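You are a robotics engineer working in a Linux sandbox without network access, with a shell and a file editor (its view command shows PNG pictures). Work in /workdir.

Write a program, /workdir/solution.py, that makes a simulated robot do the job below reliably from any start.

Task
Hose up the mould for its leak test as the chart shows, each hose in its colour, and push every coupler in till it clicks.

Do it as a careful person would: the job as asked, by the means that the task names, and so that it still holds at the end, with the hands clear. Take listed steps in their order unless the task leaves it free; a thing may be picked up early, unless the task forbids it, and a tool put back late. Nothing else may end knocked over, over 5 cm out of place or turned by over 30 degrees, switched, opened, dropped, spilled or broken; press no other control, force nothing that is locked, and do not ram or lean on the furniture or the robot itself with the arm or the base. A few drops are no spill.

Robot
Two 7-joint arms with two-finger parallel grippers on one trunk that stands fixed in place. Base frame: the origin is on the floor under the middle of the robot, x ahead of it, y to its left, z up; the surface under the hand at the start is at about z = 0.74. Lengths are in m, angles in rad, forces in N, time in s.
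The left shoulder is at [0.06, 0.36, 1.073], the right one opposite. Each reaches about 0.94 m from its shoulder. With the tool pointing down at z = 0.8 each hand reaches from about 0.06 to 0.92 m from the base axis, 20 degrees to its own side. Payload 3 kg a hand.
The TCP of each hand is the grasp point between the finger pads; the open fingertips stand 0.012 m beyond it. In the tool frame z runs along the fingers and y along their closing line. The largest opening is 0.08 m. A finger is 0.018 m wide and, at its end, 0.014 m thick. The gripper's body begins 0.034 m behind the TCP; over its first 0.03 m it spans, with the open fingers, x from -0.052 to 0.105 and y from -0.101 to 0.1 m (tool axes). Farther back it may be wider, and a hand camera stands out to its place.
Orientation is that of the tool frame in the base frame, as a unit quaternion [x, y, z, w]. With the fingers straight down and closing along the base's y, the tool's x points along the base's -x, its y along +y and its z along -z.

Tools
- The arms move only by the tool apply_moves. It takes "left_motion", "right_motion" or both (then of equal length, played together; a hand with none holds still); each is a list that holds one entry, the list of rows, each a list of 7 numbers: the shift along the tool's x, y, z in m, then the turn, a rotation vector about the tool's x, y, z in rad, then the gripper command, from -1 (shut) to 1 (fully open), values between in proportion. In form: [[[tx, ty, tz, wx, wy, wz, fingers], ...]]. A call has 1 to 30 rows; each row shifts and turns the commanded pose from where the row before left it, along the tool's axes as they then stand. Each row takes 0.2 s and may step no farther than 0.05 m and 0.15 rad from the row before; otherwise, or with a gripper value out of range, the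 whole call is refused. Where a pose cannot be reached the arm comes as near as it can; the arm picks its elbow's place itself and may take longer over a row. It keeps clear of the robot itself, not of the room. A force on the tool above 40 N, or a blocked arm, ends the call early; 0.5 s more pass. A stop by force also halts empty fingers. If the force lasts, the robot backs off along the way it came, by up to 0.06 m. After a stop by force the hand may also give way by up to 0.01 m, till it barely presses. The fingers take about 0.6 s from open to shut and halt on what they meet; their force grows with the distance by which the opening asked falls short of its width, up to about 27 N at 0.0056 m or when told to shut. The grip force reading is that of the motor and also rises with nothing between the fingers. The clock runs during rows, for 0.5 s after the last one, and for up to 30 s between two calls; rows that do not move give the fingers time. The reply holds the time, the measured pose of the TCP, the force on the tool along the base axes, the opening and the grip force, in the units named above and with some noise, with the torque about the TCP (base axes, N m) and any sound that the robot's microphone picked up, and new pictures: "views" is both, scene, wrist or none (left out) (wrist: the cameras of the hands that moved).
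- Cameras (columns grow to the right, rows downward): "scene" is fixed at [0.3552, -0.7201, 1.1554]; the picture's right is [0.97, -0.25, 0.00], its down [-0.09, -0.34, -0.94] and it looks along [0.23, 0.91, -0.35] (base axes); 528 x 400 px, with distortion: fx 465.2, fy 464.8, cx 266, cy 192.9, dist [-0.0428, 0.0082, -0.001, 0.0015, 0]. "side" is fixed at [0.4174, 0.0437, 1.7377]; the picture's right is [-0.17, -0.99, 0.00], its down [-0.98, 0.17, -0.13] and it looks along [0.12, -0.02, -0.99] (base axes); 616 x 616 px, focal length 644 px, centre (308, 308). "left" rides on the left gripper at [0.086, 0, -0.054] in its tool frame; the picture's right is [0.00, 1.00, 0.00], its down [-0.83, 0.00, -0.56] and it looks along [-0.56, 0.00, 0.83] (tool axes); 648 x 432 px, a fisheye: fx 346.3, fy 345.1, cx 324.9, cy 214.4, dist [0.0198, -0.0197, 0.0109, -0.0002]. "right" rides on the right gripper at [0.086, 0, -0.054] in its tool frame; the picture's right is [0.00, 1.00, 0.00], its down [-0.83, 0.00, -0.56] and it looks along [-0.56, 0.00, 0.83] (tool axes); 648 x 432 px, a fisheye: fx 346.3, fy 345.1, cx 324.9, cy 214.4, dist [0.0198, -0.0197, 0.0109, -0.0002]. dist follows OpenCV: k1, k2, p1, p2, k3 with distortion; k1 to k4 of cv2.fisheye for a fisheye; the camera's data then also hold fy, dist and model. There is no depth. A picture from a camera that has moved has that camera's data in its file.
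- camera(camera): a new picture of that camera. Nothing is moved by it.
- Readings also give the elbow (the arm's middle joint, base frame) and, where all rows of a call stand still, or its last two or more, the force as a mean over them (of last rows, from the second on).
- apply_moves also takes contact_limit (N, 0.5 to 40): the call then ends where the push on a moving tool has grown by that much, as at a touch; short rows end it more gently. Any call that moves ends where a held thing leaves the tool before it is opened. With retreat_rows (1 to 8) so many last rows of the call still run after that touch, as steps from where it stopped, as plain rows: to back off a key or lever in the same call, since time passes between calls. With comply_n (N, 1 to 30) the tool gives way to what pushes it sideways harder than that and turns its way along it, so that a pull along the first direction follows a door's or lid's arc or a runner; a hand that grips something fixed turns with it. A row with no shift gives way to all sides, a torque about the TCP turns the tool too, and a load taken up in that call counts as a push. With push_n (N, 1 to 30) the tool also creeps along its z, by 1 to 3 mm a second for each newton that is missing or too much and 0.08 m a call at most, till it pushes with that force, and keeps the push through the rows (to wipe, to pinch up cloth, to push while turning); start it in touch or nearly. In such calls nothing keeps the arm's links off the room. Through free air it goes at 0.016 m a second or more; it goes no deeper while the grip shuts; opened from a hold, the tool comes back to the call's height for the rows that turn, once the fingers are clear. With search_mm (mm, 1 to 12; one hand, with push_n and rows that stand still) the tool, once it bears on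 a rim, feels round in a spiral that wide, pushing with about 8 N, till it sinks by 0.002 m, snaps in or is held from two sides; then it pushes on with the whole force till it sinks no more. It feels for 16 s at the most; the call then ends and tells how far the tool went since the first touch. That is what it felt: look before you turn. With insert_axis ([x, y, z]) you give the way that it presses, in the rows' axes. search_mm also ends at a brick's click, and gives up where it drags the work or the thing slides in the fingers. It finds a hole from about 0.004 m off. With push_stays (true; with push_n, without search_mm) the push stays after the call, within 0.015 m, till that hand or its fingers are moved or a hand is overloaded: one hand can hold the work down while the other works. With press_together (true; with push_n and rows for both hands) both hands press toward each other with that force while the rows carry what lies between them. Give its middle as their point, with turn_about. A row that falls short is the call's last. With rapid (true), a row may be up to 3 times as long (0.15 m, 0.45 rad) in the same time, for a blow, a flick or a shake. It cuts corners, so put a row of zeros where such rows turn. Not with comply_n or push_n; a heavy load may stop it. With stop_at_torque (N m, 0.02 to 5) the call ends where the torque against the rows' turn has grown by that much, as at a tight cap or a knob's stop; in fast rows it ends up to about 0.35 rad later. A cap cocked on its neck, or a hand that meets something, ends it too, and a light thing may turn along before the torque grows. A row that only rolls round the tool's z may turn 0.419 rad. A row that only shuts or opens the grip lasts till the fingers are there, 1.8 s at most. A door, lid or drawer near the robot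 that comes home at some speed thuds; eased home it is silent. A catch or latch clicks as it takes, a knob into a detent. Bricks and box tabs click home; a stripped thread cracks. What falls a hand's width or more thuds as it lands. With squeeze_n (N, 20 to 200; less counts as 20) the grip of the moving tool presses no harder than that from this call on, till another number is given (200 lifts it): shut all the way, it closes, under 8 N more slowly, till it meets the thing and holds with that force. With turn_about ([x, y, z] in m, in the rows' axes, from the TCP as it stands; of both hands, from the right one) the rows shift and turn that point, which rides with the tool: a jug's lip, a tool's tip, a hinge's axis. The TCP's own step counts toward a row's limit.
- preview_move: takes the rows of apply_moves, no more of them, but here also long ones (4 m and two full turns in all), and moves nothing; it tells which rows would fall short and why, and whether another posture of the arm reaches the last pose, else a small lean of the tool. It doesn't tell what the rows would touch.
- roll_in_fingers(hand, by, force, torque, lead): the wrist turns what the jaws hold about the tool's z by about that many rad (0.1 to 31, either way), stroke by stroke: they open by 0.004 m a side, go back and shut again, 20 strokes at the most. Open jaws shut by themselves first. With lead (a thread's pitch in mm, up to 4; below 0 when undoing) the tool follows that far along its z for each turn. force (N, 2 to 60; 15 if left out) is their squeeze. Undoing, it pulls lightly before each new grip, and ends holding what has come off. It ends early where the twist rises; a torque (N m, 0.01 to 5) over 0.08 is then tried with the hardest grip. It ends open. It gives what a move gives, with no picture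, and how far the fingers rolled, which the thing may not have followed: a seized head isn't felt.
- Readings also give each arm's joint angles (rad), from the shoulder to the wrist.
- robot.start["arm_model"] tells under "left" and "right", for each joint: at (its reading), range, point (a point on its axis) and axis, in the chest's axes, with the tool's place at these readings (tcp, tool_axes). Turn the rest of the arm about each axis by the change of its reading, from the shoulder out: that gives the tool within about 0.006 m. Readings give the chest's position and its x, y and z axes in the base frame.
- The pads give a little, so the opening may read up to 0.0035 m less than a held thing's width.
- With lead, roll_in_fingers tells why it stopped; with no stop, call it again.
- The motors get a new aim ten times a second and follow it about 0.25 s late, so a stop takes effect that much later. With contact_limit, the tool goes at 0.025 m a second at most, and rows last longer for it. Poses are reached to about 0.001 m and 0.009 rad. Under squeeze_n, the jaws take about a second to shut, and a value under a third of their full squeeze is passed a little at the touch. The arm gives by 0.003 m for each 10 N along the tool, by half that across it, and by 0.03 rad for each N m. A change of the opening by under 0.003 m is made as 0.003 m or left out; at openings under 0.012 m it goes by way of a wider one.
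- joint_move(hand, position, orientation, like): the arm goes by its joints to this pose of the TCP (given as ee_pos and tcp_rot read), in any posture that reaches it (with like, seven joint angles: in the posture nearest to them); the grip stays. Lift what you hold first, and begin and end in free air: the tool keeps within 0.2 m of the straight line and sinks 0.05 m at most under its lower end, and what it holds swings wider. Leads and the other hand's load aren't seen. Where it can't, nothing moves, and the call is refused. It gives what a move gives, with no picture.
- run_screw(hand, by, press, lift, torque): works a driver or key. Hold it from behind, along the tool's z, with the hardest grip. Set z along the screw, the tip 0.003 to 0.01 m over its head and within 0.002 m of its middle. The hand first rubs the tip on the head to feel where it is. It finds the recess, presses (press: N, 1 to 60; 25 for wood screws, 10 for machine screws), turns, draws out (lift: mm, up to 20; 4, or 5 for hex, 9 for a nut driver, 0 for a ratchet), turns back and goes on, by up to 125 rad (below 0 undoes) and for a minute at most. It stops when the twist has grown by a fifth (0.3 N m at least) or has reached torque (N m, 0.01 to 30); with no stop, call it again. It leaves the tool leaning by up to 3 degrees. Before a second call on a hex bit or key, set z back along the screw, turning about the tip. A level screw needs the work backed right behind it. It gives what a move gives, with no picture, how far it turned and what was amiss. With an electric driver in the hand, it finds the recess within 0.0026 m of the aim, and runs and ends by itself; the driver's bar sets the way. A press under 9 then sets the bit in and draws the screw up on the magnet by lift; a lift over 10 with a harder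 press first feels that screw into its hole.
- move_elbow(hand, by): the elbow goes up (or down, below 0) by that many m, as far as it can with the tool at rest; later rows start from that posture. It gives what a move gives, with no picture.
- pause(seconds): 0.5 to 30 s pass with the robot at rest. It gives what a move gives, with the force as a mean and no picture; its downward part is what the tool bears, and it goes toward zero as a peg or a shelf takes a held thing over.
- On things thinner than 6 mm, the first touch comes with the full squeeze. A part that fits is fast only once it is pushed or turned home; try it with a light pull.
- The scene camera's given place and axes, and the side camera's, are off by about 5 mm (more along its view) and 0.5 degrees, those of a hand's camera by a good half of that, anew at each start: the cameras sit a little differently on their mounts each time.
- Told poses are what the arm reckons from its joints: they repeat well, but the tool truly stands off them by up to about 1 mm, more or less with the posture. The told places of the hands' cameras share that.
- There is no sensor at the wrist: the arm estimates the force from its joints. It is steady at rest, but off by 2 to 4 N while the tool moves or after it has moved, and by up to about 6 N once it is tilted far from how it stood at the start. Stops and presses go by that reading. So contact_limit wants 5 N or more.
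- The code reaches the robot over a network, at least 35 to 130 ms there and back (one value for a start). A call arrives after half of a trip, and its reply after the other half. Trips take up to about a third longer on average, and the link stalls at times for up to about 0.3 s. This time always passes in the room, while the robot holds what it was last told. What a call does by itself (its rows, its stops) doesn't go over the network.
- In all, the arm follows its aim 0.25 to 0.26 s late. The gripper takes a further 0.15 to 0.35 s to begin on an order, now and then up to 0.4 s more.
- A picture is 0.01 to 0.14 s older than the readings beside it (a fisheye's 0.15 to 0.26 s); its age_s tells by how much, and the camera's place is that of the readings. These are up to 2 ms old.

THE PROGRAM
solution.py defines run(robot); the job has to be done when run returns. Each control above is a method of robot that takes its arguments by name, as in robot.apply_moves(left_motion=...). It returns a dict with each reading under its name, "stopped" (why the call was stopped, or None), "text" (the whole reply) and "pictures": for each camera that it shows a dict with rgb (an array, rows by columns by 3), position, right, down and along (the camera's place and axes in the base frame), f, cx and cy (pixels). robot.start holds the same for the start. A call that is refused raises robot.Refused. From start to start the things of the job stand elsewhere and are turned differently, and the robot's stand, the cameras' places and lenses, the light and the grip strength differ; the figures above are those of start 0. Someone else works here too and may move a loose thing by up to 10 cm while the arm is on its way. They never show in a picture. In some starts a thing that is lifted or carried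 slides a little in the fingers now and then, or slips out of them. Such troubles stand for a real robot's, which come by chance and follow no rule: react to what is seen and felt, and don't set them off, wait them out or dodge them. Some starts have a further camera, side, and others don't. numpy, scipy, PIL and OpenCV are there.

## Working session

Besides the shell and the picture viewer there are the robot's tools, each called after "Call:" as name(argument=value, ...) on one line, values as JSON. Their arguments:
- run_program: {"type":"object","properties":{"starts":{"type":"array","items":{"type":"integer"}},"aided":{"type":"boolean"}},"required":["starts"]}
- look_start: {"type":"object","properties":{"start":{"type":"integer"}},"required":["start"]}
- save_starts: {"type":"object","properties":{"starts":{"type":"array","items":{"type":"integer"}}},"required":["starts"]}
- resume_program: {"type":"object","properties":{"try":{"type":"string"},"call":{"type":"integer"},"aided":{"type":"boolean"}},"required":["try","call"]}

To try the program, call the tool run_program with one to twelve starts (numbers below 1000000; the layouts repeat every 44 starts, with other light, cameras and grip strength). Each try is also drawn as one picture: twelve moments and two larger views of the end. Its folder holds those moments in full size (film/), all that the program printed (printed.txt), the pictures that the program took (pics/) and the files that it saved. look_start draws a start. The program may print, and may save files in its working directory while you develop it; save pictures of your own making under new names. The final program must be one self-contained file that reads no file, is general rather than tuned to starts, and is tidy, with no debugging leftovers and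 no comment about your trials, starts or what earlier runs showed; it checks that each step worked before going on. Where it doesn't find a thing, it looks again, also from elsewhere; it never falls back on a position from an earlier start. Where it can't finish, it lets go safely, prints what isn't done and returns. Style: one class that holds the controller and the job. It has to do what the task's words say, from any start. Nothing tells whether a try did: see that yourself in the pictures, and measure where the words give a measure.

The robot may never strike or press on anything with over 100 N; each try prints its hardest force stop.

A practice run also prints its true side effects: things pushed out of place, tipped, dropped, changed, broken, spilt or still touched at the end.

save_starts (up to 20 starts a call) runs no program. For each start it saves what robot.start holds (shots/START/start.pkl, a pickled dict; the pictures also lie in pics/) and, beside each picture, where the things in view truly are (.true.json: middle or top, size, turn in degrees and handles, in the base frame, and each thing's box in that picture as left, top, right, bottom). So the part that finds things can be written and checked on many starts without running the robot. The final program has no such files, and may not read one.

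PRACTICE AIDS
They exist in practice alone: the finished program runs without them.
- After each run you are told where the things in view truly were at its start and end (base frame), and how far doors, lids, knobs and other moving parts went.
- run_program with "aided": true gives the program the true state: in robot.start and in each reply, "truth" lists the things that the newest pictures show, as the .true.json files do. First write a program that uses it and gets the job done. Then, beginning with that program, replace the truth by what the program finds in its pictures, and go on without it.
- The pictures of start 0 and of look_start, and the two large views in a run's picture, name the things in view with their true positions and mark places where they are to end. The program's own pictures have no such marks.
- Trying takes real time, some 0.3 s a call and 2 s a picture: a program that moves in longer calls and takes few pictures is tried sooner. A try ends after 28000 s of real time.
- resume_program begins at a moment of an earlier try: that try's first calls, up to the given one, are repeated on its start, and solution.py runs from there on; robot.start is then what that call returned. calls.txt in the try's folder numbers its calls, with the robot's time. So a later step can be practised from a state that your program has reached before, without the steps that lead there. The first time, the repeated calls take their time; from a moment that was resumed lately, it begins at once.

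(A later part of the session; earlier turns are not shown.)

Call:
run_program(starts=[50039,50040,50041,50042,50043,50044,50045,50046,50047,50048,50049])

```text
start 50039: the program ran to its end; ended at 652 s after 285 calls; force stops 0; side effects: none; picture: runs/034_start50039/film.png
truly, at the start (base frame, m): blue hose middle [0.524, -0.067, 0.744]; blue coupler middle [0.635, -0.059, 0.748], turned -97.0 degrees; blue coupler middle [0.631, -0.101, 0.748], turned -97.0 degrees; blue hose middle [0.515, 0.03, 0.744]; blue coupler middle [0.625, 0.043, 0.748], turned -94.0 degrees; blue coupler middle [0.622, 0.001, 0.748], turned -94.0 degrees; red hose middle [0.577, 0.135, 0.744]; red coupler middle [0.686, 0.158, 0.748], turned -89.0 degrees; red coupler middle [0.686, 0.116, 0.748], turned -89.0 degrees; red hose middle [0.586, -0.163, 0.744]; red coupler middle [0.694, -0.19, 0.748], turned -115.0 degrees; red coupler middle [0.676, -0.228, 0.748], turned -115.0 degrees; black hose middle [0.598, -0.369, 0.744]; black coupler middle [0.693, -0.338, 0.748], turned -85.0 degrees; black coupler middle [0.697, -0.38, 0.748], turned -84.0 degrees; guide bush middle [0.67, 0.28, 0.753], turned -90.0 degrees
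truly, at the end (base frame, m): blue hose middle [0.621, -0.164, 0.77]; blue coupler middle [0.728, -0.11, 0.782], turned -90.0 degrees; blue coupler middle [0.728, -0.215, 0.781], turned -90.0 degrees; blue hose middle [0.624, 0.04, 0.767]; blue coupler middle [0.728, 0.11, 0.782], turned -89.0 degrees; blue coupler middle [0.728, -0.03, 0.782], turned -90.0 degrees; red hose middle [0.621, -0.015, 0.77]; red coupler middle [0.728, 0.04, 0.782], turned -90.0 degrees; red coupler middle [0.728, -0.07, 0.782], turned -90.0 degrees; red hose middle [0.628, -0.243, 0.771]; red coupler middle [0.728, -0.15, 0.782], turned -89.0 degrees; red coupler middle [0.728, -0.334, 0.782], turned -92.0 degrees; black hose middle [0.632, -0.274, 0.768]; black coupler middle [0.728, -0.255, 0.782], turned -90.0 degrees; black coupler middle [0.728, -0.295, 0.782], turned -90.0 degrees; sprue bush middle [0.598, 0.445, 0.759], turned -90.0 degrees

start 50040: the program ran to its end; ended at 766 s after 322 calls; force stops 0; side effects: none; picture: runs/034_start50040/film.png
truly, at the start (base frame, m): blue hose middle [0.628, -0.115, 0.744]; blue coupler middle [0.739, -0.107, 0.748], turned -97.0 degrees; blue coupler middle [0.734, -0.148, 0.748], turned -97.0 degrees; blue hose middle [0.611, -0.023, 0.744]; blue coupler middle [0.714, 0.019, 0.748], turned -79.0 degrees; blue coupler middle [0.722, -0.022, 0.748], turned -79.0 degrees; red hose middle [0.655, 0.216, 0.744]; red coupler middle [0.759, 0.177, 0.748], turned -121.0 degrees; red coupler middle [0.737, 0.141, 0.748], turned -121.0 degrees; red hose middle [0.621, -0.221, 0.744]; red coupler middle [0.728, -0.191, 0.748], turned -85.0 degrees; red coupler middle [0.732, -0.233, 0.748], turned -85.0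 degrees; black hose middle [0.584, -0.294, 0.744]; black coupler middle [0.684, -0.287, 0.748], turned -98.0 degrees; black coupler middle [0.678, -0.328, 0.748], turned -98.0 degrees; locating ring middle [0.575, 0.28, 0.745], turned -90.0 degrees
truly, at the end (base frame, m): blue hose middle [0.671, -0.163, 0.771]; blue coupler middle [0.778, -0.11, 0.782], turned -90.0 degrees; blue coupler middle [0.778, -0.215, 0.782], turned -90.0 degrees; blue hose middle [0.674, 0.04, 0.767]; blue coupler middle [0.778, 0.11, 0.782], turned -89.0 degrees; blue coupler middle [0.778, -0.03, 0.782], turned -90.0 degrees; red hose middle [0.671, -0.015, 0.77]; red coupler middle [0.778, 0.04, 0.782], turned -90.0 degrees; red coupler middle [0.778, -0.07, 0.782], turned -90.0 degrees; red hose middle [0.679, -0.243, 0.77]; red coupler middle [0.778, -0.15, 0.782], turned -89.0 degrees; red coupler middle [0.778, -0.334, 0.782], turned -91.0 degrees; black hose middle [0.682, -0.274, 0.767]; black coupler middle [0.778, -0.255, 0.782], turned -90.0 degrees; black coupler middle [0.778, -0.295, 0.782], turned -90.0 degrees; sprue bush middle [0.648, 0.445, 0.759], turned -90.0 degrees

start 50041: the program ran to its end; ended at 756 s after 317 calls; force stops 0; side effects: none; picture: runs/034_start50041/film.png
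truly, at the start (base frame, m): blue hose middle [0.63, 0.126, 0.748]; blue coupler middle [0.73, 0.083, 0.749], turned -123.0 degrees; blue coupler middle [0.721, 0.06, 0.748], turned -117.0 degrees; blue hose middle [0.608, 0.151, 0.754]; blue coupler middle [0.683, 0.226, 0.749], turned 143.0 degrees; blue coupler middle [0.7, 0.209, 0.748], turned 115.0 degrees; red hose middle [0.639, 0.401, 0.744]; red coupler middle [0.744, 0.364, 0.748], turned -121.0 degrees; red coupler middle [0.722, 0.327, 0.748], turned -121.0 degrees; red hose middle [0.634, -0.009, 0.744]; red coupler middle [0.741, 0.018, 0.748], turned -87.0 degrees; red coupler middle [0.744, -0.024, 0.748], turned -87.0 degrees; black hose middle [0.638, -0.126, 0.744]; black coupler middle [0.721, -0.07, 0.748], turned -69.0 degrees; black coupler middle [0.737, -0.11, 0.748], turned -68.0 degrees; locating ring middle [0.575, 0.48, 0.745], turned -90.0 degrees
truly, at the end (base frame, m): blue hose middle [0.671, 0.036, 0.77]; blue coupler middle [0.778, 0.09, 0.782], turned -90.0 degrees; blue coupler middle [0.778, -0.015, 0.782], turned -90.0 degrees; blue hose middle [0.674, 0.24, 0.772]; blue coupler middle [0.778, 0.17, 0.782], turned 90.0 degrees; blue coupler middle [0.778, 0.31, 0.782], turned 91.0 degrees; red hose middle [0.671, 0.185, 0.771]; red coupler middle [0.778, 0.24, 0.782], turned -90.0 degrees; red coupler middle [0.778, 0.13, 0.782], turned -90.0 degrees; red hose middle [0.679, -0.043, 0.77]; red coupler middle [0.778, 0.05, 0.782], turned -89.0 degrees; red coupler middle [0.778, -0.134, 0.782], turned -91.0 degrees; black hose middle [0.682, -0.073, 0.767]; black coupler middle [0.778, -0.055, 0.782], turned -90.0 degrees; black coupler middle [0.778, -0.095, 0.782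], turned -90.0 degrees; guide bush middle [0.72, 0.48, 0.753], turned -90.0 degrees

start 50042: the program ran to its end; ended at 743 s after 313 calls; force stops 0; side effects: none; picture: runs/034_start50042/film.png
truly, at the start (base frame, m): blue hose middle [0.488, 0.057, 0.744]; blue coupler middle [0.597, 0.031, 0.748], turned -114.0 degrees; blue coupler middle [0.58, -0.007, 0.748], turned -114.0 degrees; blue hose middle [0.506, 0.132, 0.744]; blue coupler middle [0.616, 0.149, 0.748], turned -92.0 degrees; blue coupler middle [0.615, 0.107, 0.748], turned -92.0 degrees; red hose middle [0.488, 0.268, 0.744]; red coupler middle [0.598, 0.262, 0.748], turned -104.0 degrees; red coupler middle [0.588, 0.221, 0.748], turned -104.0 degrees; red hose middle [0.507, -0.13, 0.744]; red coupler middle [0.617, -0.116, 0.748], turned -94.0 degrees; red coupler middle [0.614, -0.158, 0.748], turned -94.0 degrees; black hose middle [0.46, -0.249, 0.744]; black coupler middle [0.533, -0.185, 0.748], turned -61.0 degrees; black coupler middle [0.551, -0.208, 0.748], turned -55.0 degrees; guide bush middle [0.62, 0.38, 0.753], turned -90.0 degrees
truly, at the end (base frame, m): blue hose middle [0.571, -0.064, 0.771]; blue coupler middle [0.678, -0.01, 0.782], turned -90.0 degrees; blue coupler middle [0.678, -0.115, 0.782], turned -90.0 degrees; blue hose middle [0.574, 0.14, 0.767]; blue coupler middle [0.678, 0.21, 0.782], turned -90.0 degrees; blue coupler middle [0.678, 0.07, 0.782], turned -90.0 degrees; red hose middle [0.571, 0.085, 0.77]; red coupler middle [0.678, 0.14, 0.782], turned -90.0 degrees; red coupler middle [0.678, 0.03, 0.782], turned -90.0 degrees; red hose middle [0.578, -0.142, 0.77]; red coupler middle [0.678, -0.05, 0.782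], turned -89.0 degrees; red coupler middle [0.677, -0.234, 0.782], turned -92.0 degrees; black hose middle [0.582, -0.173, 0.767]; black coupler middle [0.678, -0.155, 0.782], turned -90.0 degrees; black coupler middle [0.678, -0.195, 0.782], turned -90.0 degrees; guide bush middle [0.62, 0.44, 0.753], turned -90.0 degrees

start 50043: the program ran to its end; ended at 752 s after 322 calls; force stops 0; side effects: none; picture: runs/034_start50043/film.png
truly, at the start (base frame, m): blue hose middle [0.576, -0.005, 0.744]; blue coupler middle [0.687, 0.003, 0.748], turned -97.0 degrees; blue coupler middle [0.682, -0.039, 0.748], turned -97.0 degrees; blue hose middle [0.566, 0.05, 0.749]; blue coupler middle [0.672, 0.067, 0.748], turned 105.0 degrees; blue coupler middle [0.671, 0.037, 0.749], turned 76.0 degrees; red hose middle [0.613, 0.163, 0.744]; red coupler middle [0.714, 0.213, 0.748], turned -73.0 degrees; red coupler middle [0.72, 0.176, 0.748], turned -71.0 degrees; red hose middle [0.619, -0.098, 0.744]; red coupler middle [0.73, -0.097, 0.748], turned -100.0 degrees; red coupler middle [0.722, -0.138, 0.748], turned -100.0 degrees; black hose middle [0.621, -0.234, 0.744]; black coupler middle [0.719, -0.214, 0.748], turned -90.0 degrees; black coupler middle [0.719, -0.256, 0.748], turned -90.0 degrees; locating ring middle [0.575, 0.38, 0.745], turned -90.0 degrees
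truly, at the end (base frame, m): blue hose middle [0.671, -0.063, 0.77]; blue coupler middle [0.778, -0.01, 0.782], turned -90.0 degrees; blue coupler middle [0.778, -0.115, 0.782], turned -90.0 degrees; blue hose middle [0.674, 0.139, 0.773]; blue coupler middle [0.778, 0.07, 0.782], turned 90.0 degrees; blue coupler middle [0.778, 0.21, 0.782], turned 91.0 degrees; red hose middle [0.671, 0.085, 0.772]; red coupler middle [0.778, 0.14, 0.782], turned -90.0 degrees; red coupler middle [0.778, 0.03, 0.782], turned -90.0 degrees; red hose middle [0.679, -0.143, 0.77]; red coupler middle [0.778, -0.05, 0.782], turned -89.0 degrees; red coupler middle [0.778, -0.234, 0.782], turned -91.0 degrees; black hose middle [0.682, -0.174, 0.767]; black coupler middle [0.778, -0.155, 0.782], turned -90.0 degrees; black coupler middle [0.778, -0.195, 0.782], turned -90.0 degrees; guide bush middle [0.72, 0.44, 0.753], turned -90.0 degrees

start 50044: the program ran to its end; ended at 792 s after 327 calls; force stops 0; side effects: none; picture: runs/034_start50044/film.png
truly, at the start (base frame, m): blue hose middle [0.501, -0.019, 0.744]; blue coupler middle [0.6, 0.031, 0.748], turned -74.0 degrees; blue coupler middle [0.612, -0.009, 0.748], turned -74.0 degrees; blue hose middle [0.515, 0.074, 0.744]; blue coupler middle [0.615, 0.122, 0.748], turned -75.0 degrees; blue coupler middle [0.626, 0.082, 0.748], turned -75.0 degrees; red hose middle [0.507, 0.287, 0.744]; red coupler middle [0.612, 0.251, 0.748], turned -120.0 degrees; red coupler middle [0.591, 0.214, 0.748], turned -120.0 degrees; red hose middle [0.506, -0.164, 0.744]; red coupler middle [0.592, -0.094, 0.748], turned -62.0 degrees; red coupler middle [0.612, -0.131, 0.748], turned -62.0 degrees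; black hose middle [0.486, -0.26, 0.744]; black coupler middle [0.558, -0.191, 0.748], turned -58.0 degrees; black coupler middle [0.58, -0.226, 0.748], turned -58.0 degrees; return spring middle [0.555, 0.385, 0.75], turned -90.0 degrees
truly, at the end (base frame, m): blue hose middle [0.571, -0.064, 0.77]; blue coupler middle [0.678, -0.01, 0.782], turned -90.0 degrees; blue coupler middle [0.678, -0.115, 0.782], turned -90.0 degrees; blue hose middle [0.574, 0.141, 0.767]; blue coupler middle [0.678, 0.21, 0.782], turned -90.0 degrees; blue coupler middle [0.678, 0.07, 0.782], turned -90.0 degrees; red hose middle [0.571, 0.085, 0.769]; red coupler middle [0.678, 0.14, 0.782], turned -90.0 degrees; red coupler middle [0.678, 0.03, 0.782], turned -90.0 degrees; red hose middle [0.579, -0.143, 0.77]; red coupler middle [0.678, -0.05, 0.782], turned -89.0 degrees; red coupler middle [0.678, -0.235, 0.782], turned -91.0 degrees; black hose middle [0.582, -0.174, 0.767]; black coupler middle [0.678, -0.155, 0.782], turned -90.0 degrees; black coupler middle [0.678, -0.195, 0.782], turned -90.0 degrees; guide bush middle [0.62, 0.44, 0.753], turned -90.0 degrees

start 50045: the program ran to its end; ended at 828 s after 346 calls; force stops 0; side effects: none; picture: runs/034_start50045/film.png
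truly, at the start (base frame, m): blue hose middle [0.458, 0.01, 0.744]; blue coupler middle [0.569, 0.019, 0.748], turned -96.0 degrees; blue coupler middle [0.564, -0.023, 0.748], turned -96.0 degrees; blue hose middle [0.432, 0.13, 0.744]; blue coupler middle [0.538, 0.164, 0.748], turned -83.0 degrees; blue coupler middle [0.543, 0.123, 0.748], turned -83.0 degrees; red hose middle [0.444, 0.262, 0.744]; red coupler middle [0.555, 0.26, 0.748], turned -102.0 degrees; red coupler middle [0.546, 0.219, 0.748], turned -101.0 degrees; red hose middle [0.467, -0.133, 0.744]; red coupler middle [0.572, -0.095, 0.748], turned -81.0 degrees; red coupler middle [0.578, -0.137, 0.748], turned -81.0 degrees; black hose middle [0.448, -0.254, 0.744]; black coupler middle [0.542, -0.221, 0.748], turned -83.0 degrees; black coupler middle [0.547, -0.263, 0.748], turned -83.0 degrees; guide bush middle [0.57, 0.38, 0.753], turned -90.0 degrees
truly, at the end (base frame, m): blue hose middle [0.521, -0.064, 0.772]; blue coupler middle [0.628, -0.01, 0.782], turned -90.0 degrees; blue coupler middle [0.628, -0.115, 0.782], turned -90.0 degrees; blue hose middle [0.524, 0.14, 0.766]; blue coupler middle [0.628, 0.21, 0.782], turned -89.0 degrees; blue coupler middle [0.628, 0.07, 0.782], turned -90.0 degrees; red hose middle [0.521, 0.085, 0.77]; red coupler middle [0.628, 0.14, 0.782], turned -90.0 degrees; red coupler middle [0.628, 0.03, 0.782], turned -90.0 degrees; red hose middle [0.528, -0.143, 0.773]; red coupler middle [0.628, -0.05, 0.782], turned -89.0 degrees; red coupler middle [0.628, -0.234, 0.782], turned -91.0 degrees; black hose middle [0.531, -0.174, 0.771]; black coupler middle [0.628, -0.155, 0.782], turned -90.0 degrees; black coupler middle [0.628, -0.195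, 0.782], turned -90.0 degrees; knurled nut middle [0.638, 0.44, 0.748], turned 90.0 degrees

start 50046: the program ran to its end; ended at 746 s after 322 calls; force stops 0; side effects: none; picture: runs/034_start50046/film.png
truly, at the start (base frame, m): blue hose middle [0.586, -0.012, 0.744]; blue coupler middle [0.695, 0.008, 0.748], turned -90.0 degrees; blue coupler middle [0.695, -0.034, 0.748], turned -90.0 degrees; blue hose middle [0.516, 0.104, 0.749]; blue coupler middle [0.623, 0.087, 0.748], turned 87.0 degrees; blue coupler middle [0.611, 0.055, 0.749], turned 56.0 degrees; red hose middle [0.525, 0.22, 0.744]; red coupler middle [0.636, 0.232, 0.748], turned -94.0 degrees; red coupler middle [0.632, 0.193, 0.748], turned -93.0 degrees; red hose middle [0.573, -0.095, 0.744]; red coupler middle [0.682, -0.117, 0.748], turned -112.0 degrees; red coupler middle [0.666, -0.156, 0.748], turned -112.0 degrees; black hose middle [0.581, -0.21, 0.744]; black coupler middle [0.68, -0.201, 0.748], turned -97.0 degrees; black coupler middle [0.676, -0.243, 0.748], turned -96.0 degrees; guide bush middle [0.67, 0.38, 0.753], turned -90.0 degrees
truly, at the end (base frame, m): blue hose middle [0.621, -0.063, 0.771]; blue coupler middle [0.728, -0.01, 0.782], turned -90.0 degrees; blue coupler middle [0.728, -0.115, 0.782], turned -90.0 degrees; blue hose middle [0.624, 0.14, 0.774]; blue coupler middle [0.728, 0.07, 0.782], turned 90.0 degrees; blue coupler middle [0.728, 0.21, 0.782], turned 90.0 degrees; red hose middle [0.621, 0.085, 0.773]; red coupler middle [0.728, 0.14, 0.782], turned -90.0 degrees; red coupler middle [0.728, 0.03, 0.782], turned -90.0 degrees; red hose middle [0.629, -0.143, 0.77]; red coupler middle [0.728, -0.05, 0.782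], turned -89.0 degrees; red coupler middle [0.728, -0.234, 0.782], turned -91.0 degrees; black hose middle [0.632, -0.174, 0.768]; black coupler middle [0.728, -0.155, 0.782], turned -90.0 degrees; black coupler middle [0.728, -0.195, 0.782], turned -90.0 degrees; guide bush middle [0.67, 0.44, 0.753], turned -90.0 degrees

start 50047: the program ran to its end; ended at 795 s after 322 calls; force stops 0; side effects: none; picture: runs/034_start50047/film.png
truly, at the start (base frame, m): blue hose middle [0.451, 0.066, 0.744]; blue coupler middle [0.562, 0.076, 0.748], turned -96.0 degrees; blue coupler middle [0.558, 0.034, 0.748], turned -96.0 degrees; blue hose middle [0.454, 0.177, 0.747]; blue coupler middle [0.56, 0.147, 0.748], turned -115.0 degrees; blue coupler middle [0.55, 0.124, 0.748], turned -109.0 degrees; red hose middle [0.411, 0.21, 0.747]; red coupler middle [0.504, 0.267, 0.748], turned -69.0 degrees; red coupler middle [0.516, 0.244, 0.748], turned -63.0 degrees; red hose middle [0.475, -0.075, 0.744]; red coupler middle [0.571, -0.018, 0.748], turned -70.0 degrees; red coupler middle [0.585, -0.057, 0.748], turned -70.0 degrees; black hose middle [0.49, -0.187, 0.744]; black coupler middle [0.583, -0.151, 0.748], turned -81.0 degrees; black coupler middle [0.589, -0.193, 0.748], turned -81.0 degrees; guide bush middle [0.57, 0.43, 0.753], turned -90.0 degrees
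truly, at the end (base frame, m): blue hose middle [0.521, -0.013, 0.772]; blue coupler middle [0.628, 0.04, 0.782], turned -90.0 degrees; blue coupler middle [0.628, -0.065, 0.782], turned -90.0 degrees; blue hose middle [0.524, 0.19, 0.767]; blue coupler middle [0.628, 0.26, 0.782], turned -89.0 degrees; blue coupler middle [0.628, 0.121, 0.782], turned -91.0 degrees; red hose middle [0.521, 0.134, 0.77]; red coupler middle [0.628, 0.19, 0.782], turned -89.0 degrees; red coupler middle [0.628, 0.08, 0.782], turned -90.0 degrees; red hose middle [0.529, -0.093, 0.77]; red coupler middle [0.628, 0.0, 0.782], turned -89.0 degrees; red coupler middle [0.628, -0.185, 0.782], turned -91.0 degrees; black hose middle [0.532, -0.124, 0.767]; black coupler middle [0.628, -0.105, 0.782], turned -90.0 degrees; black coupler middle [0.628, -0.145, 0.782], turned -90.0 degrees; knurled nut middle [0.638, 0.425, 0.748], turned 90.0 degrees

start 50048: the program ran to its end; ended at 802 s after 341 calls; force stops 0; side effects: none; picture: runs/034_start50048/film.png
truly, at the start (base frame, m): blue hose middle [0.607, 0.1, 0.747]; blue coupler middle [0.714, 0.076, 0.748], turned -112.0 degrees; blue coupler middle [0.705, 0.052, 0.748], turned -106.0 degrees; blue hose middle [0.653, 0.1, 0.751]; blue coupler middle [0.747, 0.155, 0.748], turned 127.0 degrees; blue coupler middle [0.755, 0.129, 0.75], turned 98.0 degrees; red hose middle [0.575, 0.312, 0.744]; red coupler middle [0.686, 0.313, 0.748], turned -101.0 degrees; red coupler middle [0.678, 0.272, 0.748], turned -101.0 degrees; red hose middle [0.571, -0.052, 0.744]; red coupler middle [0.674, -0.009, 0.748], turned -78.0 degrees; red coupler middle [0.682, -0.051, 0.748], turned -78.0 degrees;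 black hose middle [0.577, -0.194, 0.744]; black coupler middle [0.654, -0.13, 0.748], turned -62.0 degrees; black coupler middle [0.673, -0.168, 0.748], turned -62.0 degrees; locating ring middle [0.575, 0.43, 0.745], turned -90.0 degrees
truly, at the end (base frame, m): blue hose middle [0.671, -0.013, 0.77]; blue coupler middle [0.778, 0.04, 0.782], turned -90.0 degrees; blue coupler middle [0.778, -0.065, 0.782], turned -90.0 degrees; blue hose middle [0.674, 0.19, 0.773]; blue coupler middle [0.778, 0.12, 0.782], turned 90.0 degrees; blue coupler middle [0.778, 0.26, 0.782], turned 90.0 degrees; red hose middle [0.671, 0.135, 0.772]; red coupler middle [0.778, 0.19, 0.782], turned -90.0 degrees; red coupler middle [0.778, 0.08, 0.782], turned -90.0 degrees; red hose middle [0.679, -0.092, 0.77]; red coupler middle [0.778, 0.0, 0.782], turned -89.0 degrees; red coupler middle [0.778, -0.184, 0.782], turned -91.0 degrees; black hose middle [0.682, -0.123, 0.767]; black coupler middle [0.778, -0.105, 0.782], turned -90.0 degrees; black coupler middle [0.778, -0.145, 0.782], turned -90.0 degrees; guide bush middle [0.72, 0.43, 0.753], turned -90.0 degrees

start 50049: the program ran to its end; ended at 619 s after 261 calls; force stops 0; side effects: none; picture: runs/034_start50049/film.png
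truly, at the start (base frame, m): blue hose middle [0.559, -0.071, 0.744]; blue coupler middle [0.671, -0.064, 0.748], turned -97.0 degrees; blue coupler middle [0.665, -0.106, 0.748], turned -97.0 degrees; blue hose middle [0.574, 0.061, 0.744]; blue coupler middle [0.687, 0.073, 0.748], turned -95.0 degrees; blue coupler middle [0.678, 0.018, 0.748], turned -100.0 degrees; red hose middle [0.559, 0.113, 0.754]; red coupler middle [0.629, 0.19, 0.748], turned 147.0 degrees; red coupler middle [0.648, 0.176, 0.749], turned 117.0 degrees; red hose middle [0.552, -0.172, 0.744]; red coupler middle [0.662, -0.163, 0.748], turned -96.0 degrees; red coupler middle [0.658, -0.205, 0.748], turned -96.0 degrees; black hose middle [0.554, -0.337, 0.744]; black coupler middle [0.644, -0.294, 0.748], turned -76.0 degrees; black coupler middle [0.654, -0.335, 0.748], turned -76.0 degrees; return spring middle [0.605, 0.285, 0.75], turned -90.0 degrees
truly, at the end (base frame, m): blue hose middle [0.621, -0.164, 0.77]; blue coupler middle [0.728, -0.11, 0.782], turned -90.0 degrees; blue coupler middle [0.728, -0.215, 0.782], turned -90.0 degrees; blue hose middle [0.624, 0.04, 0.769]; blue coupler middle [0.728, 0.11, 0.782], turned -90.0 degrees; blue coupler middle [0.728, -0.03, 0.782], turned -90.0 degrees; red hose middle [0.621, -0.015, 0.777]; red coupler middle [0.728, -0.07, 0.782], turned 90.0 degrees; red coupler middle [0.728, 0.04, 0.782], turned 90.0 degrees; red hose middle [0.629, -0.243, 0.77]; red coupler middle [0.728, -0.15, 0.782], turned -89.0 degrees; red coupler middle [0.728, -0.334, 0.782], turned -91.0 degrees; black hose middle [0.632, -0.274, 0.767]; black coupler middle [0.728, -0.255, 0.782], turned -90.0 degrees; black coupler middle [0.728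, -0.295, 0.782], turned -90.0 degrees; sprue bush middle [0.598, 0.445, 0.759], turned -90.0 degrees
```

Call:
run_program(starts=[50050,50051,50052,50053,50054,50055,50056,50057,50058,50059,50060])

```text
start 50050: the program ran to its end; ended at 719 s after 301 calls; force stops 0; side effects: none; picture: runs/035_start50050/film.png
truly, at the start (base frame, m): blue hose middle [0.615, -0.09, 0.744]; blue coupler middle [0.723, -0.065, 0.748], turned -88.0 degrees; blue coupler middle [0.725, -0.107, 0.748], turned -88.0 degrees; blue hose middle [0.633, -0.004, 0.744]; blue coupler middle [0.742, 0.019, 0.748], turned -89.0 degrees; blue coupler middle [0.743, -0.023, 0.748], turned -89.0 degrees; red hose middle [0.601, 0.073, 0.744]; red coupler middle [0.705, 0.111, 0.748], turned -81.0 degrees; red coupler middle [0.712, 0.069, 0.748], turned -81.0 degrees; red hose middle [0.634, -0.215, 0.744]; red coupler middle [0.741, -0.185, 0.748], turned -85.0 degrees; red coupler middle [0.744, -0.227, 0.748], turned -85.0 degrees; black hose middle [0.597, -0.338, 0.744]; black coupler middle [0.684, -0.29, 0.748], turned -73.0 degrees; black coupler middle [0.696, -0.33, 0.748], turned -73.0 degrees; locating ring middle [0.575, 0.28, 0.745], turned -90.0 degrees
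truly, at the end (base frame, m): blue hose middle [0.671, -0.163, 0.77]; blue coupler middle [0.778, -0.11, 0.782], turned -90.0 degrees; blue coupler middle [0.778, -0.215, 0.782], turned -90.0 degrees; blue hose middle [0.674, 0.04, 0.767]; blue coupler middle [0.778, 0.11, 0.782], turned -89.0 degrees; blue coupler middle [0.778, -0.03, 0.782], turned -90.0 degrees; red hose middle [0.671, -0.015, 0.77]; red coupler middle [0.778, 0.04, 0.781], turned -90.0 degrees; red coupler middle [0.778, -0.07, 0.782], turned -90.0 degrees; red hose middle [0.679, -0.243, 0.77]; red coupler middle [0.778, -0.15, 0.782], turned -89.0 degrees; red coupler middle [0.778, -0.334, 0.782], turned -91.0 degrees; black hose middle [0.682, -0.274, 0.767]; black coupler middle [0.778, -0.255, 0.782], turned -90.0 degrees; black coupler middle [0.778, -0.295, 0.782], turned -90.0 degrees; sprue bush middle [0.648, 0.445, 0.759], turned -90.0 degrees

start 50051: the program ran to its end; ended at 1573 s after 651 calls; force stops 0; side effects: none; picture: runs/035_start50051/film.png
truly, at the start (base frame, m): blue hose middle [0.541, 0.112, 0.744]; blue coupler middle [0.649, 0.142, 0.748], turned -85.0 degrees; blue coupler middle [0.652, 0.1, 0.748], turned -85.0 degrees; blue hose middle [0.565, 0.233, 0.744]; blue coupler middle [0.677, 0.229, 0.748], turned -107.0 degrees; blue coupler middle [0.665, 0.189, 0.748], turned -107.0 degrees; red hose middle [0.478, 0.339, 0.744]; red coupler middle [0.584, 0.305, 0.748], turned -119.0 degrees; red coupler middle [0.564, 0.268, 0.748], turned -119.0 degrees; red hose middle [0.551, -0.01, 0.753]; red coupler middle [0.651, 0.019, 0.75], turned 115.0 degrees; red coupler middle [0.659, -0.02, 0.749], turned 77.0 degrees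; black hose middle [0.634, -0.02, 0.756]; black coupler middle [0.656, -0.116, 0.75], turned -179.0 degrees; black coupler middle [0.634, -0.117, 0.748], turned -168.0 degrees; locating ring middle [0.525, 0.48, 0.745], turned -90.0 degrees
truly, at the end (base frame, m): blue hose middle [0.62, 0.035, 0.771]; blue coupler middle [0.728, 0.09, 0.781], turned -89.0 degrees; blue coupler middle [0.728, -0.015, 0.782], turned -90.0 degrees; blue hose middle [0.624, 0.236, 0.766]; blue coupler middle [0.727, 0.31, 0.782], turned -89.0 degrees; blue coupler middle [0.728, 0.17, 0.782], turned -90.0 degrees; red hose middle [0.621, 0.185, 0.769]; red coupler middle [0.728, 0.24, 0.782], turned -90.0 degrees; red coupler middle [0.728, 0.13, 0.782], turned -90.0 degrees; red hose middle [0.629, -0.042, 0.773]; red coupler middle [0.728, -0.134, 0.782], turned 89.0 degrees; red coupler middle [0.728, 0.05, 0.782], turned 92.0 degrees; black hose middle [0.676, -0.033, 0.747]; black coupler middle [0.59, -0.066, 0.749], turned 106.0 degrees; black coupler middle [0.6, -0.096, 0.748], turned 135.0 degrees; guide bush middle [0.67, 0.48, 0.753], turned -90.0 degrees
Not done: the black hose from D to E.

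start 50052: the program ran to its end; ended at 764 s after 322 calls; force stops 0; side effects: none; picture: runs/035_start50052/film.png
truly, at the start (base frame, m): blue hose middle [0.487, 0.017, 0.744]; blue coupler middle [0.579, 0.08, 0.748], turned -66.0 degrees; blue coupler middle [0.596, 0.042, 0.748], turned -66.0 degrees; blue hose middle [0.539, 0.18, 0.747]; blue coupler middle [0.648, 0.175, 0.748], turned -103.0 degrees; blue coupler middle [0.645, 0.148, 0.748], turned -97.0 degrees; red hose middle [0.514, 0.21, 0.746]; red coupler middle [0.594, 0.285, 0.748], turned -58.0 degrees; red coupler middle [0.614, 0.256, 0.748], turned -55.0 degrees; red hose middle [0.519, -0.092, 0.744]; red coupler middle [0.618, -0.042, 0.748], turned -74.0 degrees; red coupler middle [0.629, -0.082, 0.748], turned -74.0 degrees; black hose middle [0.528, -0.172, 0.744]; black coupler middle [0.624, -0.146, 0.748], turned -87.0 degrees; black coupler middle [0.626, -0.188, 0.748], turned -87.0 degrees; locating ring middle [0.475, 0.43, 0.745], turned -90.0 degrees
truly, at the end (base frame, m): blue hose middle [0.571, -0.014, 0.771]; blue coupler middle [0.678, 0.04, 0.782], turned -90.0 degrees; blue coupler middle [0.678, -0.065, 0.782], turned -90.0 degrees; blue hose middle [0.574, 0.19, 0.767]; blue coupler middle [0.678, 0.26, 0.782], turned -90.0 degrees; blue coupler middle [0.678, 0.12, 0.782], turned -90.0 degrees; red hose middle [0.571, 0.134, 0.77]; red coupler middle [0.678, 0.19, 0.782], turned -90.0 degrees; red coupler middle [0.678, 0.08, 0.782], turned -90.0 degrees; red hose middle [0.579, -0.092, 0.77]; red coupler middle [0.678, 0.0, 0.782], turned -89.0 degrees; red coupler middle [0.678, -0.185, 0.782], turned -91.0 degrees;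 black hose middle [0.582, -0.124, 0.767]; black coupler middle [0.678, -0.105, 0.782], turned -90.0 degrees; black coupler middle [0.678, -0.145, 0.782], turned -90.0 degrees; guide bush middle [0.62, 0.43, 0.753], turned -90.0 degrees

start 50053: the program ran to its end; ended at 780 s after 315 calls; force stops 0; side effects: none; picture: runs/035_start50053/film.png
truly, at the start (base frame, m): blue hose middle [0.565, 0.008, 0.744]; blue coupler middle [0.667, 0.053, 0.748], turned -77.0 degrees; blue coupler middle [0.676, 0.012, 0.748], turned -77.0 degrees; blue hose middle [0.573, 0.191, 0.744]; blue coupler middle [0.684, 0.203, 0.748], turned -95.0 degrees; blue coupler middle [0.681, 0.164, 0.748], turned -93.0 degrees; red hose middle [0.501, 0.296, 0.748]; red coupler middle [0.603, 0.263, 0.75], turned 77.0 degrees; red coupler middle [0.571, 0.216, 0.754], turned 36.0 degrees; red hose middle [0.535, 0.002, 0.754]; red coupler middle [0.634, -0.038, 0.748], turned 76.0 degrees; red coupler middle [0.623, -0.058, 0.749], turned 47.0 degrees; black hose middle [0.61, -0.152, 0.759]; black coupler middle [0.651, -0.239, 0.75], turned 61.0 degrees; black coupler middle [0.623, -0.247, 0.748], turned 3.0 degrees; locating ring middle [0.525, 0.43, 0.745], turned -90.0 degrees
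truly, at the end (base frame, m): blue hose middle [0.621, -0.013, 0.769]; blue coupler middle [0.728, 0.04, 0.782], turned -90.0 degrees; blue coupler middle [0.728, -0.065, 0.782], turned -90.0 degrees; blue hose middle [0.624, 0.19, 0.768]; blue coupler middle [0.728, 0.26, 0.782], turned -89.0 degrees; blue coupler middle [0.728, 0.12, 0.782], turned -90.0 degrees; red hose middle [0.621, 0.135, 0.777]; red coupler middle [0.728, 0.08, 0.782], turned 90.0 degrees; red coupler middle [0.728, 0.19, 0.782], turned 90.0 degrees; red hose middle [0.629, -0.093, 0.769]; red coupler middle [0.728, 0.0, 0.782], turned -89.0 degrees; red coupler middle [0.728, -0.185, 0.782], turned -91.0 degrees; black hose middle [0.63, -0.125, 0.781]; black coupler middle [0.728, -0.145, 0.782], turned 90.0 degrees; black coupler middle [0.728, -0.105, 0.782], turned 90.0 degrees; guide bush middle [0.67, 0.43, 0.753], turned -90.0 degrees

start 50054: the program ran to its end; ended at 889 s after 364 calls; force stops 0; side effects: none; picture: runs/035_start50054/film.png
truly, at the start (base frame, m): blue hose middle [0.473, -0.052, 0.744]; blue coupler middle [0.574, -0.006, 0.748], turned -76.0 degrees; blue coupler middle [0.584, -0.047, 0.748], turned -76.0 degrees; blue hose middle [0.452, 0.092, 0.748]; blue coupler middle [0.564, 0.096, 0.749], turned -100.0 degrees; blue coupler middle [0.554, 0.041, 0.749], turned -106.0 degrees; red hose middle [0.494, 0.106, 0.749]; red coupler middle [0.581, 0.172, 0.748], turned -64.0 degrees; red coupler middle [0.594, 0.152, 0.748], turned -54.0 degrees; red hose middle [0.408, -0.162, 0.744]; red coupler middle [0.518, -0.143, 0.748], turned -91.0 degrees; red coupler middle [0.517, -0.185, 0.748], turned -91.0 degrees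; black hose middle [0.42, -0.242, 0.744]; black coupler middle [0.519, -0.238, 0.748], turned -99.0 degrees; black coupler middle [0.513, -0.279, 0.748], turned -99.0 degrees; guide bush middle [0.57, 0.33, 0.753], turned -90.0 degrees
truly, at the end (base frame, m): blue hose middle [0.521, -0.113, 0.77]; blue coupler middle [0.628, -0.06, 0.782], turned -90.0 degrees; blue coupler middle [0.628, -0.165, 0.782], turned -90.0 degrees; blue hose middle [0.524, 0.09, 0.772]; blue coupler middle [0.628, 0.02, 0.782], turned 90.0 degrees; blue coupler middle [0.628, 0.16, 0.782], turned 91.0 degrees; red hose middle [0.521, 0.035, 0.771]; red coupler middle [0.628, 0.09, 0.782], turned -90.0 degrees; red coupler middle [0.628, -0.02, 0.782], turned -90.0 degrees; red hose middle [0.528, -0.193, 0.77]; red coupler middle [0.628, -0.1, 0.782], turned -89.0 degrees; red coupler middle [0.628, -0.284, 0.782], turned -92.0 degrees; black hose middle [0.532, -0.223, 0.767]; black coupler middle [0.628, -0.205, 0.782], turned -90.0 degrees; black coupler middle [0.628, -0.245, 0.782], turned -90.0 degrees; mould leaflet middle [0.793, 0.525, 0.873], turned -90.0 degrees

start 50055: the program ran to its end; ended at 719 s after 302 calls; force stops 0; side effects: none; picture: runs/035_start50055/film.png
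truly, at the start (base frame, m): blue hose middle [0.552, -0.131, 0.744]; blue coupler middle [0.661, -0.108, 0.748], turned -89.0 degrees; blue coupler middle [0.661, -0.15, 0.748], turned -89.0 degrees; blue hose middle [0.556, 0.071, 0.744]; blue coupler middle [0.662, 0.039, 0.748], turned -118.0 degrees; blue coupler middle [0.643, 0.001, 0.748], turned -118.0 degrees; red hose middle [0.645, 0.179, 0.744]; red coupler middle [0.752, 0.209, 0.748], turned -85.0 degrees; red coupler middle [0.755, 0.167, 0.748], turned -85.0 degrees; red hose middle [0.566, -0.205, 0.744]; red coupler middle [0.677, -0.215, 0.748], turned -106.0 degrees; red coupler middle [0.665, -0.255, 0.748], turned -106.0 degrees; black hose middle [0.53, -0.369, 0.744]; black coupler middle [0.608, -0.307, 0.748], turned -64.0 degrees; black coupler middle [0.627, -0.345, 0.748], turned -64.0 degrees; locating ring middle [0.525, 0.28, 0.745], turned -90.0 degrees
truly, at the end (base frame, m): blue hose middle [0.621, -0.163, 0.77]; blue coupler middle [0.728, -0.11, 0.782], turned -90.0 degrees; blue coupler middle [0.728, -0.215, 0.782], turned -90.0 degrees; blue hose middle [0.624, 0.04, 0.766]; blue coupler middle [0.728, 0.11, 0.782], turned -89.0 degrees; blue coupler middle [0.728, -0.029, 0.782], turned -91.0 degrees; red hose middle [0.621, -0.015, 0.77]; red coupler middle [0.728, 0.04, 0.782], turned -90.0 degrees; red coupler middle [0.728, -0.07, 0.782], turned -90.0 degrees; red hose middle [0.628, -0.243, 0.77]; red coupler middle [0.728, -0.15, 0.782], turned -89.0 degrees; red coupler middle [0.728, -0.334, 0.782], turned -91.0 degrees; black hose middle [0.632, -0.273, 0.768]; black coupler middle [0.728, -0.255, 0.782], turned -90.0 degrees; black coupler middle [0.728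, -0.295, 0.782], turned -90.0 degrees; sprue bush middle [0.598, 0.445, 0.759], turned -90.0 degrees

start 50056: the program ran to its end; ended at 822 s after 340 calls; force stops 0; side effects: none; picture: runs/035_start50056/film.png
truly, at the start (base frame, m): blue hose middle [0.618, 0.094, 0.751]; blue coupler middle [0.711, 0.141, 0.75], turned 124.0 degrees; blue coupler middle [0.726, 0.11, 0.748], turned 93.0 degrees; blue hose middle [0.579, 0.238, 0.744]; blue coupler middle [0.69, 0.242, 0.748], turned -98.0 degrees; blue coupler middle [0.684, 0.201, 0.748], turned -98.0 degrees; red hose middle [0.607, 0.335, 0.744]; red coupler middle [0.708, 0.383, 0.748], turned -75.0 degrees; red coupler middle [0.718, 0.342, 0.748], turned -75.0 degrees; red hose middle [0.568, 0.071, 0.748]; red coupler middle [0.666, 0.024, 0.749], turned -127.0 degrees; red coupler middle [0.651, -0.001, 0.748], turned -120.0 degrees; black hose middle [0.598, -0.126, 0.744]; black coupler middle [0.685, -0.076, 0.748], turned -72.0 degrees; black coupler middle [0.698, -0.116, 0.748], turned -72.0 degrees; locating ring middle [0.575, 0.48, 0.745], turned -90.0 degrees
truly, at the end (base frame, m): blue hose middle [0.671, 0.038, 0.776]; blue coupler middle [0.778, -0.015, 0.782], turned 90.0 degrees; blue coupler middle [0.778, 0.09, 0.782], turned 90.0 degrees; blue hose middle [0.674, 0.24, 0.766]; blue coupler middle [0.778, 0.31, 0.782], turned -89.0 degrees; blue coupler middle [0.778, 0.17, 0.782], turned -90.0 degrees; red hose middle [0.671, 0.184, 0.769]; red coupler middle [0.778, 0.24, 0.781], turned -90.0 degrees; red coupler middle [0.778, 0.13, 0.782], turned -90.0 degrees; red hose middle [0.678, -0.043, 0.773]; red coupler middle [0.778,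 0.049, 0.782], turned -88.0 degrees; red coupler middle [0.778, -0.135, 0.782], turned -91.0 degrees; black hose middle [0.681, -0.075, 0.77]; black coupler middle [0.778, -0.055, 0.782], turned -90.0 degrees; black coupler middle [0.778, -0.095, 0.782], turned -90.0 degrees; guide bush middle [0.72, 0.48, 0.753], turned -90.0 degrees

start 50057: the program ran to its end; ended at 782 s after 322 calls; force stops 0; side effects: none; picture: runs/035_start50057/film.png
truly, at the start (base frame, m): blue hose middle [0.498, 0.069, 0.751]; blue coupler middle [0.594, 0.025, 0.749], turned 72.0 degrees; blue coupler middle [0.57, -0.011, 0.748], turned 36.0 degrees; blue hose middle [0.424, 0.095, 0.748]; blue coupler middle [0.534, 0.116, 0.748], turned -90.0 degrees; blue coupler middle [0.532, 0.08, 0.749], turned -86.0 degrees; red hose middle [0.452, 0.18, 0.744]; red coupler middle [0.535, 0.253, 0.748], turned -60.0 degrees; red coupler middle [0.556, 0.217, 0.748], turned -60.0 degrees; red hose middle [0.461, -0.09, 0.744]; red coupler middle [0.571, -0.074, 0.748], turned -93.0 degrees; red coupler middle [0.569, -0.116, 0.748], turned -92.0 degrees; black hose middle [0.451, -0.232, 0.744]; black coupler middle [0.535, -0.178, 0.748], turned -70.0 degrees; black coupler middle [0.55, -0.218, 0.748], turned -69.0 degrees; guide bush middle [0.57, 0.38, 0.753], turned -90.0 degrees
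truly, at the end (base frame, m): blue hose middle [0.52, -0.063, 0.777]; blue coupler middle [0.628, -0.115, 0.782], turned 90.0 degrees; blue coupler middle [0.628, -0.01, 0.781], turned 90.0 degrees; blue hose middle [0.524, 0.14, 0.768]; blue coupler middle [0.628, 0.21, 0.782], turned -90.0 degrees; blue coupler middle [0.628, 0.07, 0.782], turned -90.0 degrees; red hose middle [0.521, 0.085, 0.77]; red coupler middle [0.628, 0.14, 0.782], turned -90.0 degrees; red coupler middle [0.628, 0.03, 0.782], turned -90.0 degrees; red hose middle [0.528, -0.144, 0.772]; red coupler middle [0.628, -0.05, 0.782], turned -89.0 degrees; red coupler middle [0.628, -0.235, 0.782], turned -91.0 degrees; black hose middle [0.532, -0.174, 0.769]; black coupler middle [0.628, -0.155, 0.782], turned -90.0 degrees; black coupler middle [0.628, -0.195, 0.782], turned -90.0 degrees; knurled nut middle [0.638, 0.44, 0.748], turned 90.0 degrees

start 50058: the program ran to its end; ended at 839 s after 339 calls; force stops 0; side effects: none; picture: runs/035_start50058/film.png
truly, at the start (base frame, m): blue hose middle [0.467, 0.093, 0.744]; blue coupler middle [0.578, 0.089, 0.748], turned -103.0 degrees; blue coupler middle [0.569, 0.048, 0.748], turned -103.0 degrees; blue hose middle [0.517, 0.212, 0.75]; blue coupler middle [0.624, 0.176, 0.748], turned -121.0 degrees; blue coupler middle [0.592, 0.127, 0.748], turned -128.0 degrees; red hose middle [0.509, 0.241, 0.746]; red coupler middle [0.589, 0.32, 0.748], turned -56.0 degrees; red coupler middle [0.612, 0.279, 0.749], turned -59.0 degrees; red hose middle [0.519, 0.003, 0.744]; red coupler middle [0.625, -0.03, 0.748], turned -118.0 degrees; red coupler middle [0.605, -0.067, 0.748], turned -118.0 degrees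; black hose middle [0.5, -0.165, 0.744]; black coupler middle [0.599, -0.177, 0.748], turned -109.0 degrees; black coupler middle [0.585, -0.217, 0.748], turned -109.0 degrees; guide bush middle [0.62, 0.43, 0.753], turned -90.0 degrees
truly, at the end (base frame, m): blue hose middle [0.571, -0.014, 0.77]; blue coupler middle [0.678, 0.04, 0.782], turned -90.0 degrees; blue coupler middle [0.678, -0.065, 0.782], turned -90.0 degrees; blue hose middle [0.574, 0.19, 0.767]; blue coupler middle [0.678, 0.26, 0.782], turned -89.0 degrees; blue coupler middle [0.678, 0.12, 0.782], turned -90.0 degrees; red hose middle [0.571, 0.134, 0.769]; red coupler middle [0.678, 0.19, 0.782], turned -90.0 degrees; red coupler middle [0.678, 0.08, 0.782], turned -90.0 degrees; red hose middle [0.579, -0.093, 0.77]; red coupler middle [0.678, 0.0, 0.782], turned -89.0 degrees; red coupler middle [0.678, -0.184, 0.782], turned -91.0 degrees; black hose middle [0.582, -0.124, 0.767]; black coupler middle [0.678, -0.105, 0.782], turned -90.0 degrees; black coupler middle [0.678, -0.145, 0.782], turned -90.0 degrees; guide bush middle [0.62, 0.43, 0.753], turned -90.0 degrees

start 50059: the program ran to its end; ended at 721 s after 303 calls; force stops 0; side effects: none; picture: runs/035_start50059/film.png
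truly, at the start (base frame, m): blue hose middle [0.471, 0.001, 0.744]; blue coupler middle [0.582, 0.006, 0.748], turned -98.0 degrees; blue coupler middle [0.576, -0.036, 0.748], turned -98.0 degrees; blue hose middle [0.526, 0.144, 0.744]; blue coupler middle [0.63, 0.188, 0.748], turned -100.0 degrees; blue coupler middle [0.623, 0.147, 0.748], turned -100.0 degrees; red hose middle [0.428, 0.156, 0.744]; red coupler middle [0.522, 0.216, 0.748], turned -68.0 degrees; red coupler middle [0.537, 0.177, 0.748], turned -68.0 degrees; red hose middle [0.46, -0.102, 0.744]; red coupler middle [0.57, -0.083, 0.748], turned -91.0 degrees; red coupler middle [0.568, -0.125, 0.748], turned -91.0 degrees; black hose middle [0.544, -0.181, 0.744]; black coupler middle [0.642, -0.162, 0.748], turned -91.0 degrees; black coupler middle [0.641, -0.204, 0.748], turned -91.0 degrees; guide bush middle [0.62, 0.38, 0.753], turned -90.0 degrees
truly, at the end (base frame, m): blue hose middle [0.571, -0.064, 0.77]; blue coupler middle [0.678, -0.01, 0.782], turned -90.0 degrees; blue coupler middle [0.678, -0.115, 0.782], turned -90.0 degrees; blue hose middle [0.58, 0.122, 0.764]; blue coupler middle [0.678, 0.21, 0.781], turned -90.0 degrees; blue coupler middle [0.678, 0.071, 0.782], turned -91.0 degrees; red hose middle [0.571, 0.084, 0.77]; red coupler middle [0.678, 0.14, 0.782], turned -89.0 degrees; red coupler middle [0.678, 0.03, 0.782], turned -90.0 degrees; red hose middle [0.579, -0.143, 0.77]; red coupler middle [0.678, -0.05, 0.782], turned -89.0 degrees; red coupler middle [0.678, -0.234, 0.782], turned -91.0 degrees; black hose middle [0.582, -0.173, 0.767]; black coupler middle [0.678, -0.155, 0.782], turned -90.0 degrees; black coupler middle [0.678, -0.195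, 0.782], turned -90.0 degrees; guide bush middle [0.62, 0.44, 0.753], turned -90.0 degrees

start 50060: the program ran to its end; ended at 777 s after 323 calls; force stops 0; side effects: none; picture: runs/035_start50060/film.png
truly, at the start (base frame, m): blue hose middle [0.421, 0.034, 0.749]; blue coupler middle [0.527, 0.016, 0.748], turned 88.0 degrees; blue coupler middle [0.52, -0.006, 0.75], turned 59.0 degrees; blue hose middle [0.515, 0.089, 0.744]; blue coupler middle [0.62, 0.123, 0.748], turned -82.0 degrees; blue coupler middle [0.625, 0.095, 0.748], turned -76.0 degrees; red hose middle [0.467, 0.232, 0.744]; red coupler middle [0.577, 0.244, 0.748], turned -95.0 degrees; red coupler middle [0.574, 0.202, 0.748], turned -95.0 degrees; red hose middle [0.477, -0.126, 0.744]; red coupler middle [0.575, -0.075, 0.748], turned -73.0 degrees; red coupler middle [0.587, -0.115, 0.748], turned -73.0 degrees; black hose middle [0.471, -0.199, 0.744]; black coupler middle [0.565, -0.165, 0.748], turned -82.0 degrees; black coupler middle [0.571, -0.207, 0.748], turned -82.0 degrees; return spring middle [0.555, 0.385, 0.75], turned -90.0 degrees
truly, at the end (base frame, m): blue hose middle [0.571, -0.063, 0.776]; blue coupler middle [0.678, -0.115, 0.782], turned 90.0 degrees; blue coupler middle [0.678, -0.01, 0.782], turned 90.0 degrees; blue hose middle [0.574, 0.14, 0.768]; blue coupler middle [0.678, 0.21, 0.782], turned -90.0 degrees; blue coupler middle [0.678, 0.07, 0.782], turned -90.0 degrees; red hose middle [0.571, 0.085, 0.77]; red coupler middle [0.678, 0.14, 0.782], turned -90.0 degrees; red coupler middle [0.678, 0.03, 0.782], turned -90.0 degrees; red hose middle [0.578, -0.143, 0.772]; red coupler middle [0.678, -0.05, 0.782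], turned -89.0 degrees; red coupler middle [0.678, -0.235, 0.782], turned -91.0 degrees; black hose middle [0.582, -0.174, 0.768]; black coupler middle [0.678, -0.155, 0.782], turned -90.0 degrees; black coupler middle [0.678, -0.195, 0.782], turned -90.0 degrees; guide bush middle [0.62, 0.44, 0.753], turned -90.0 degrees
```

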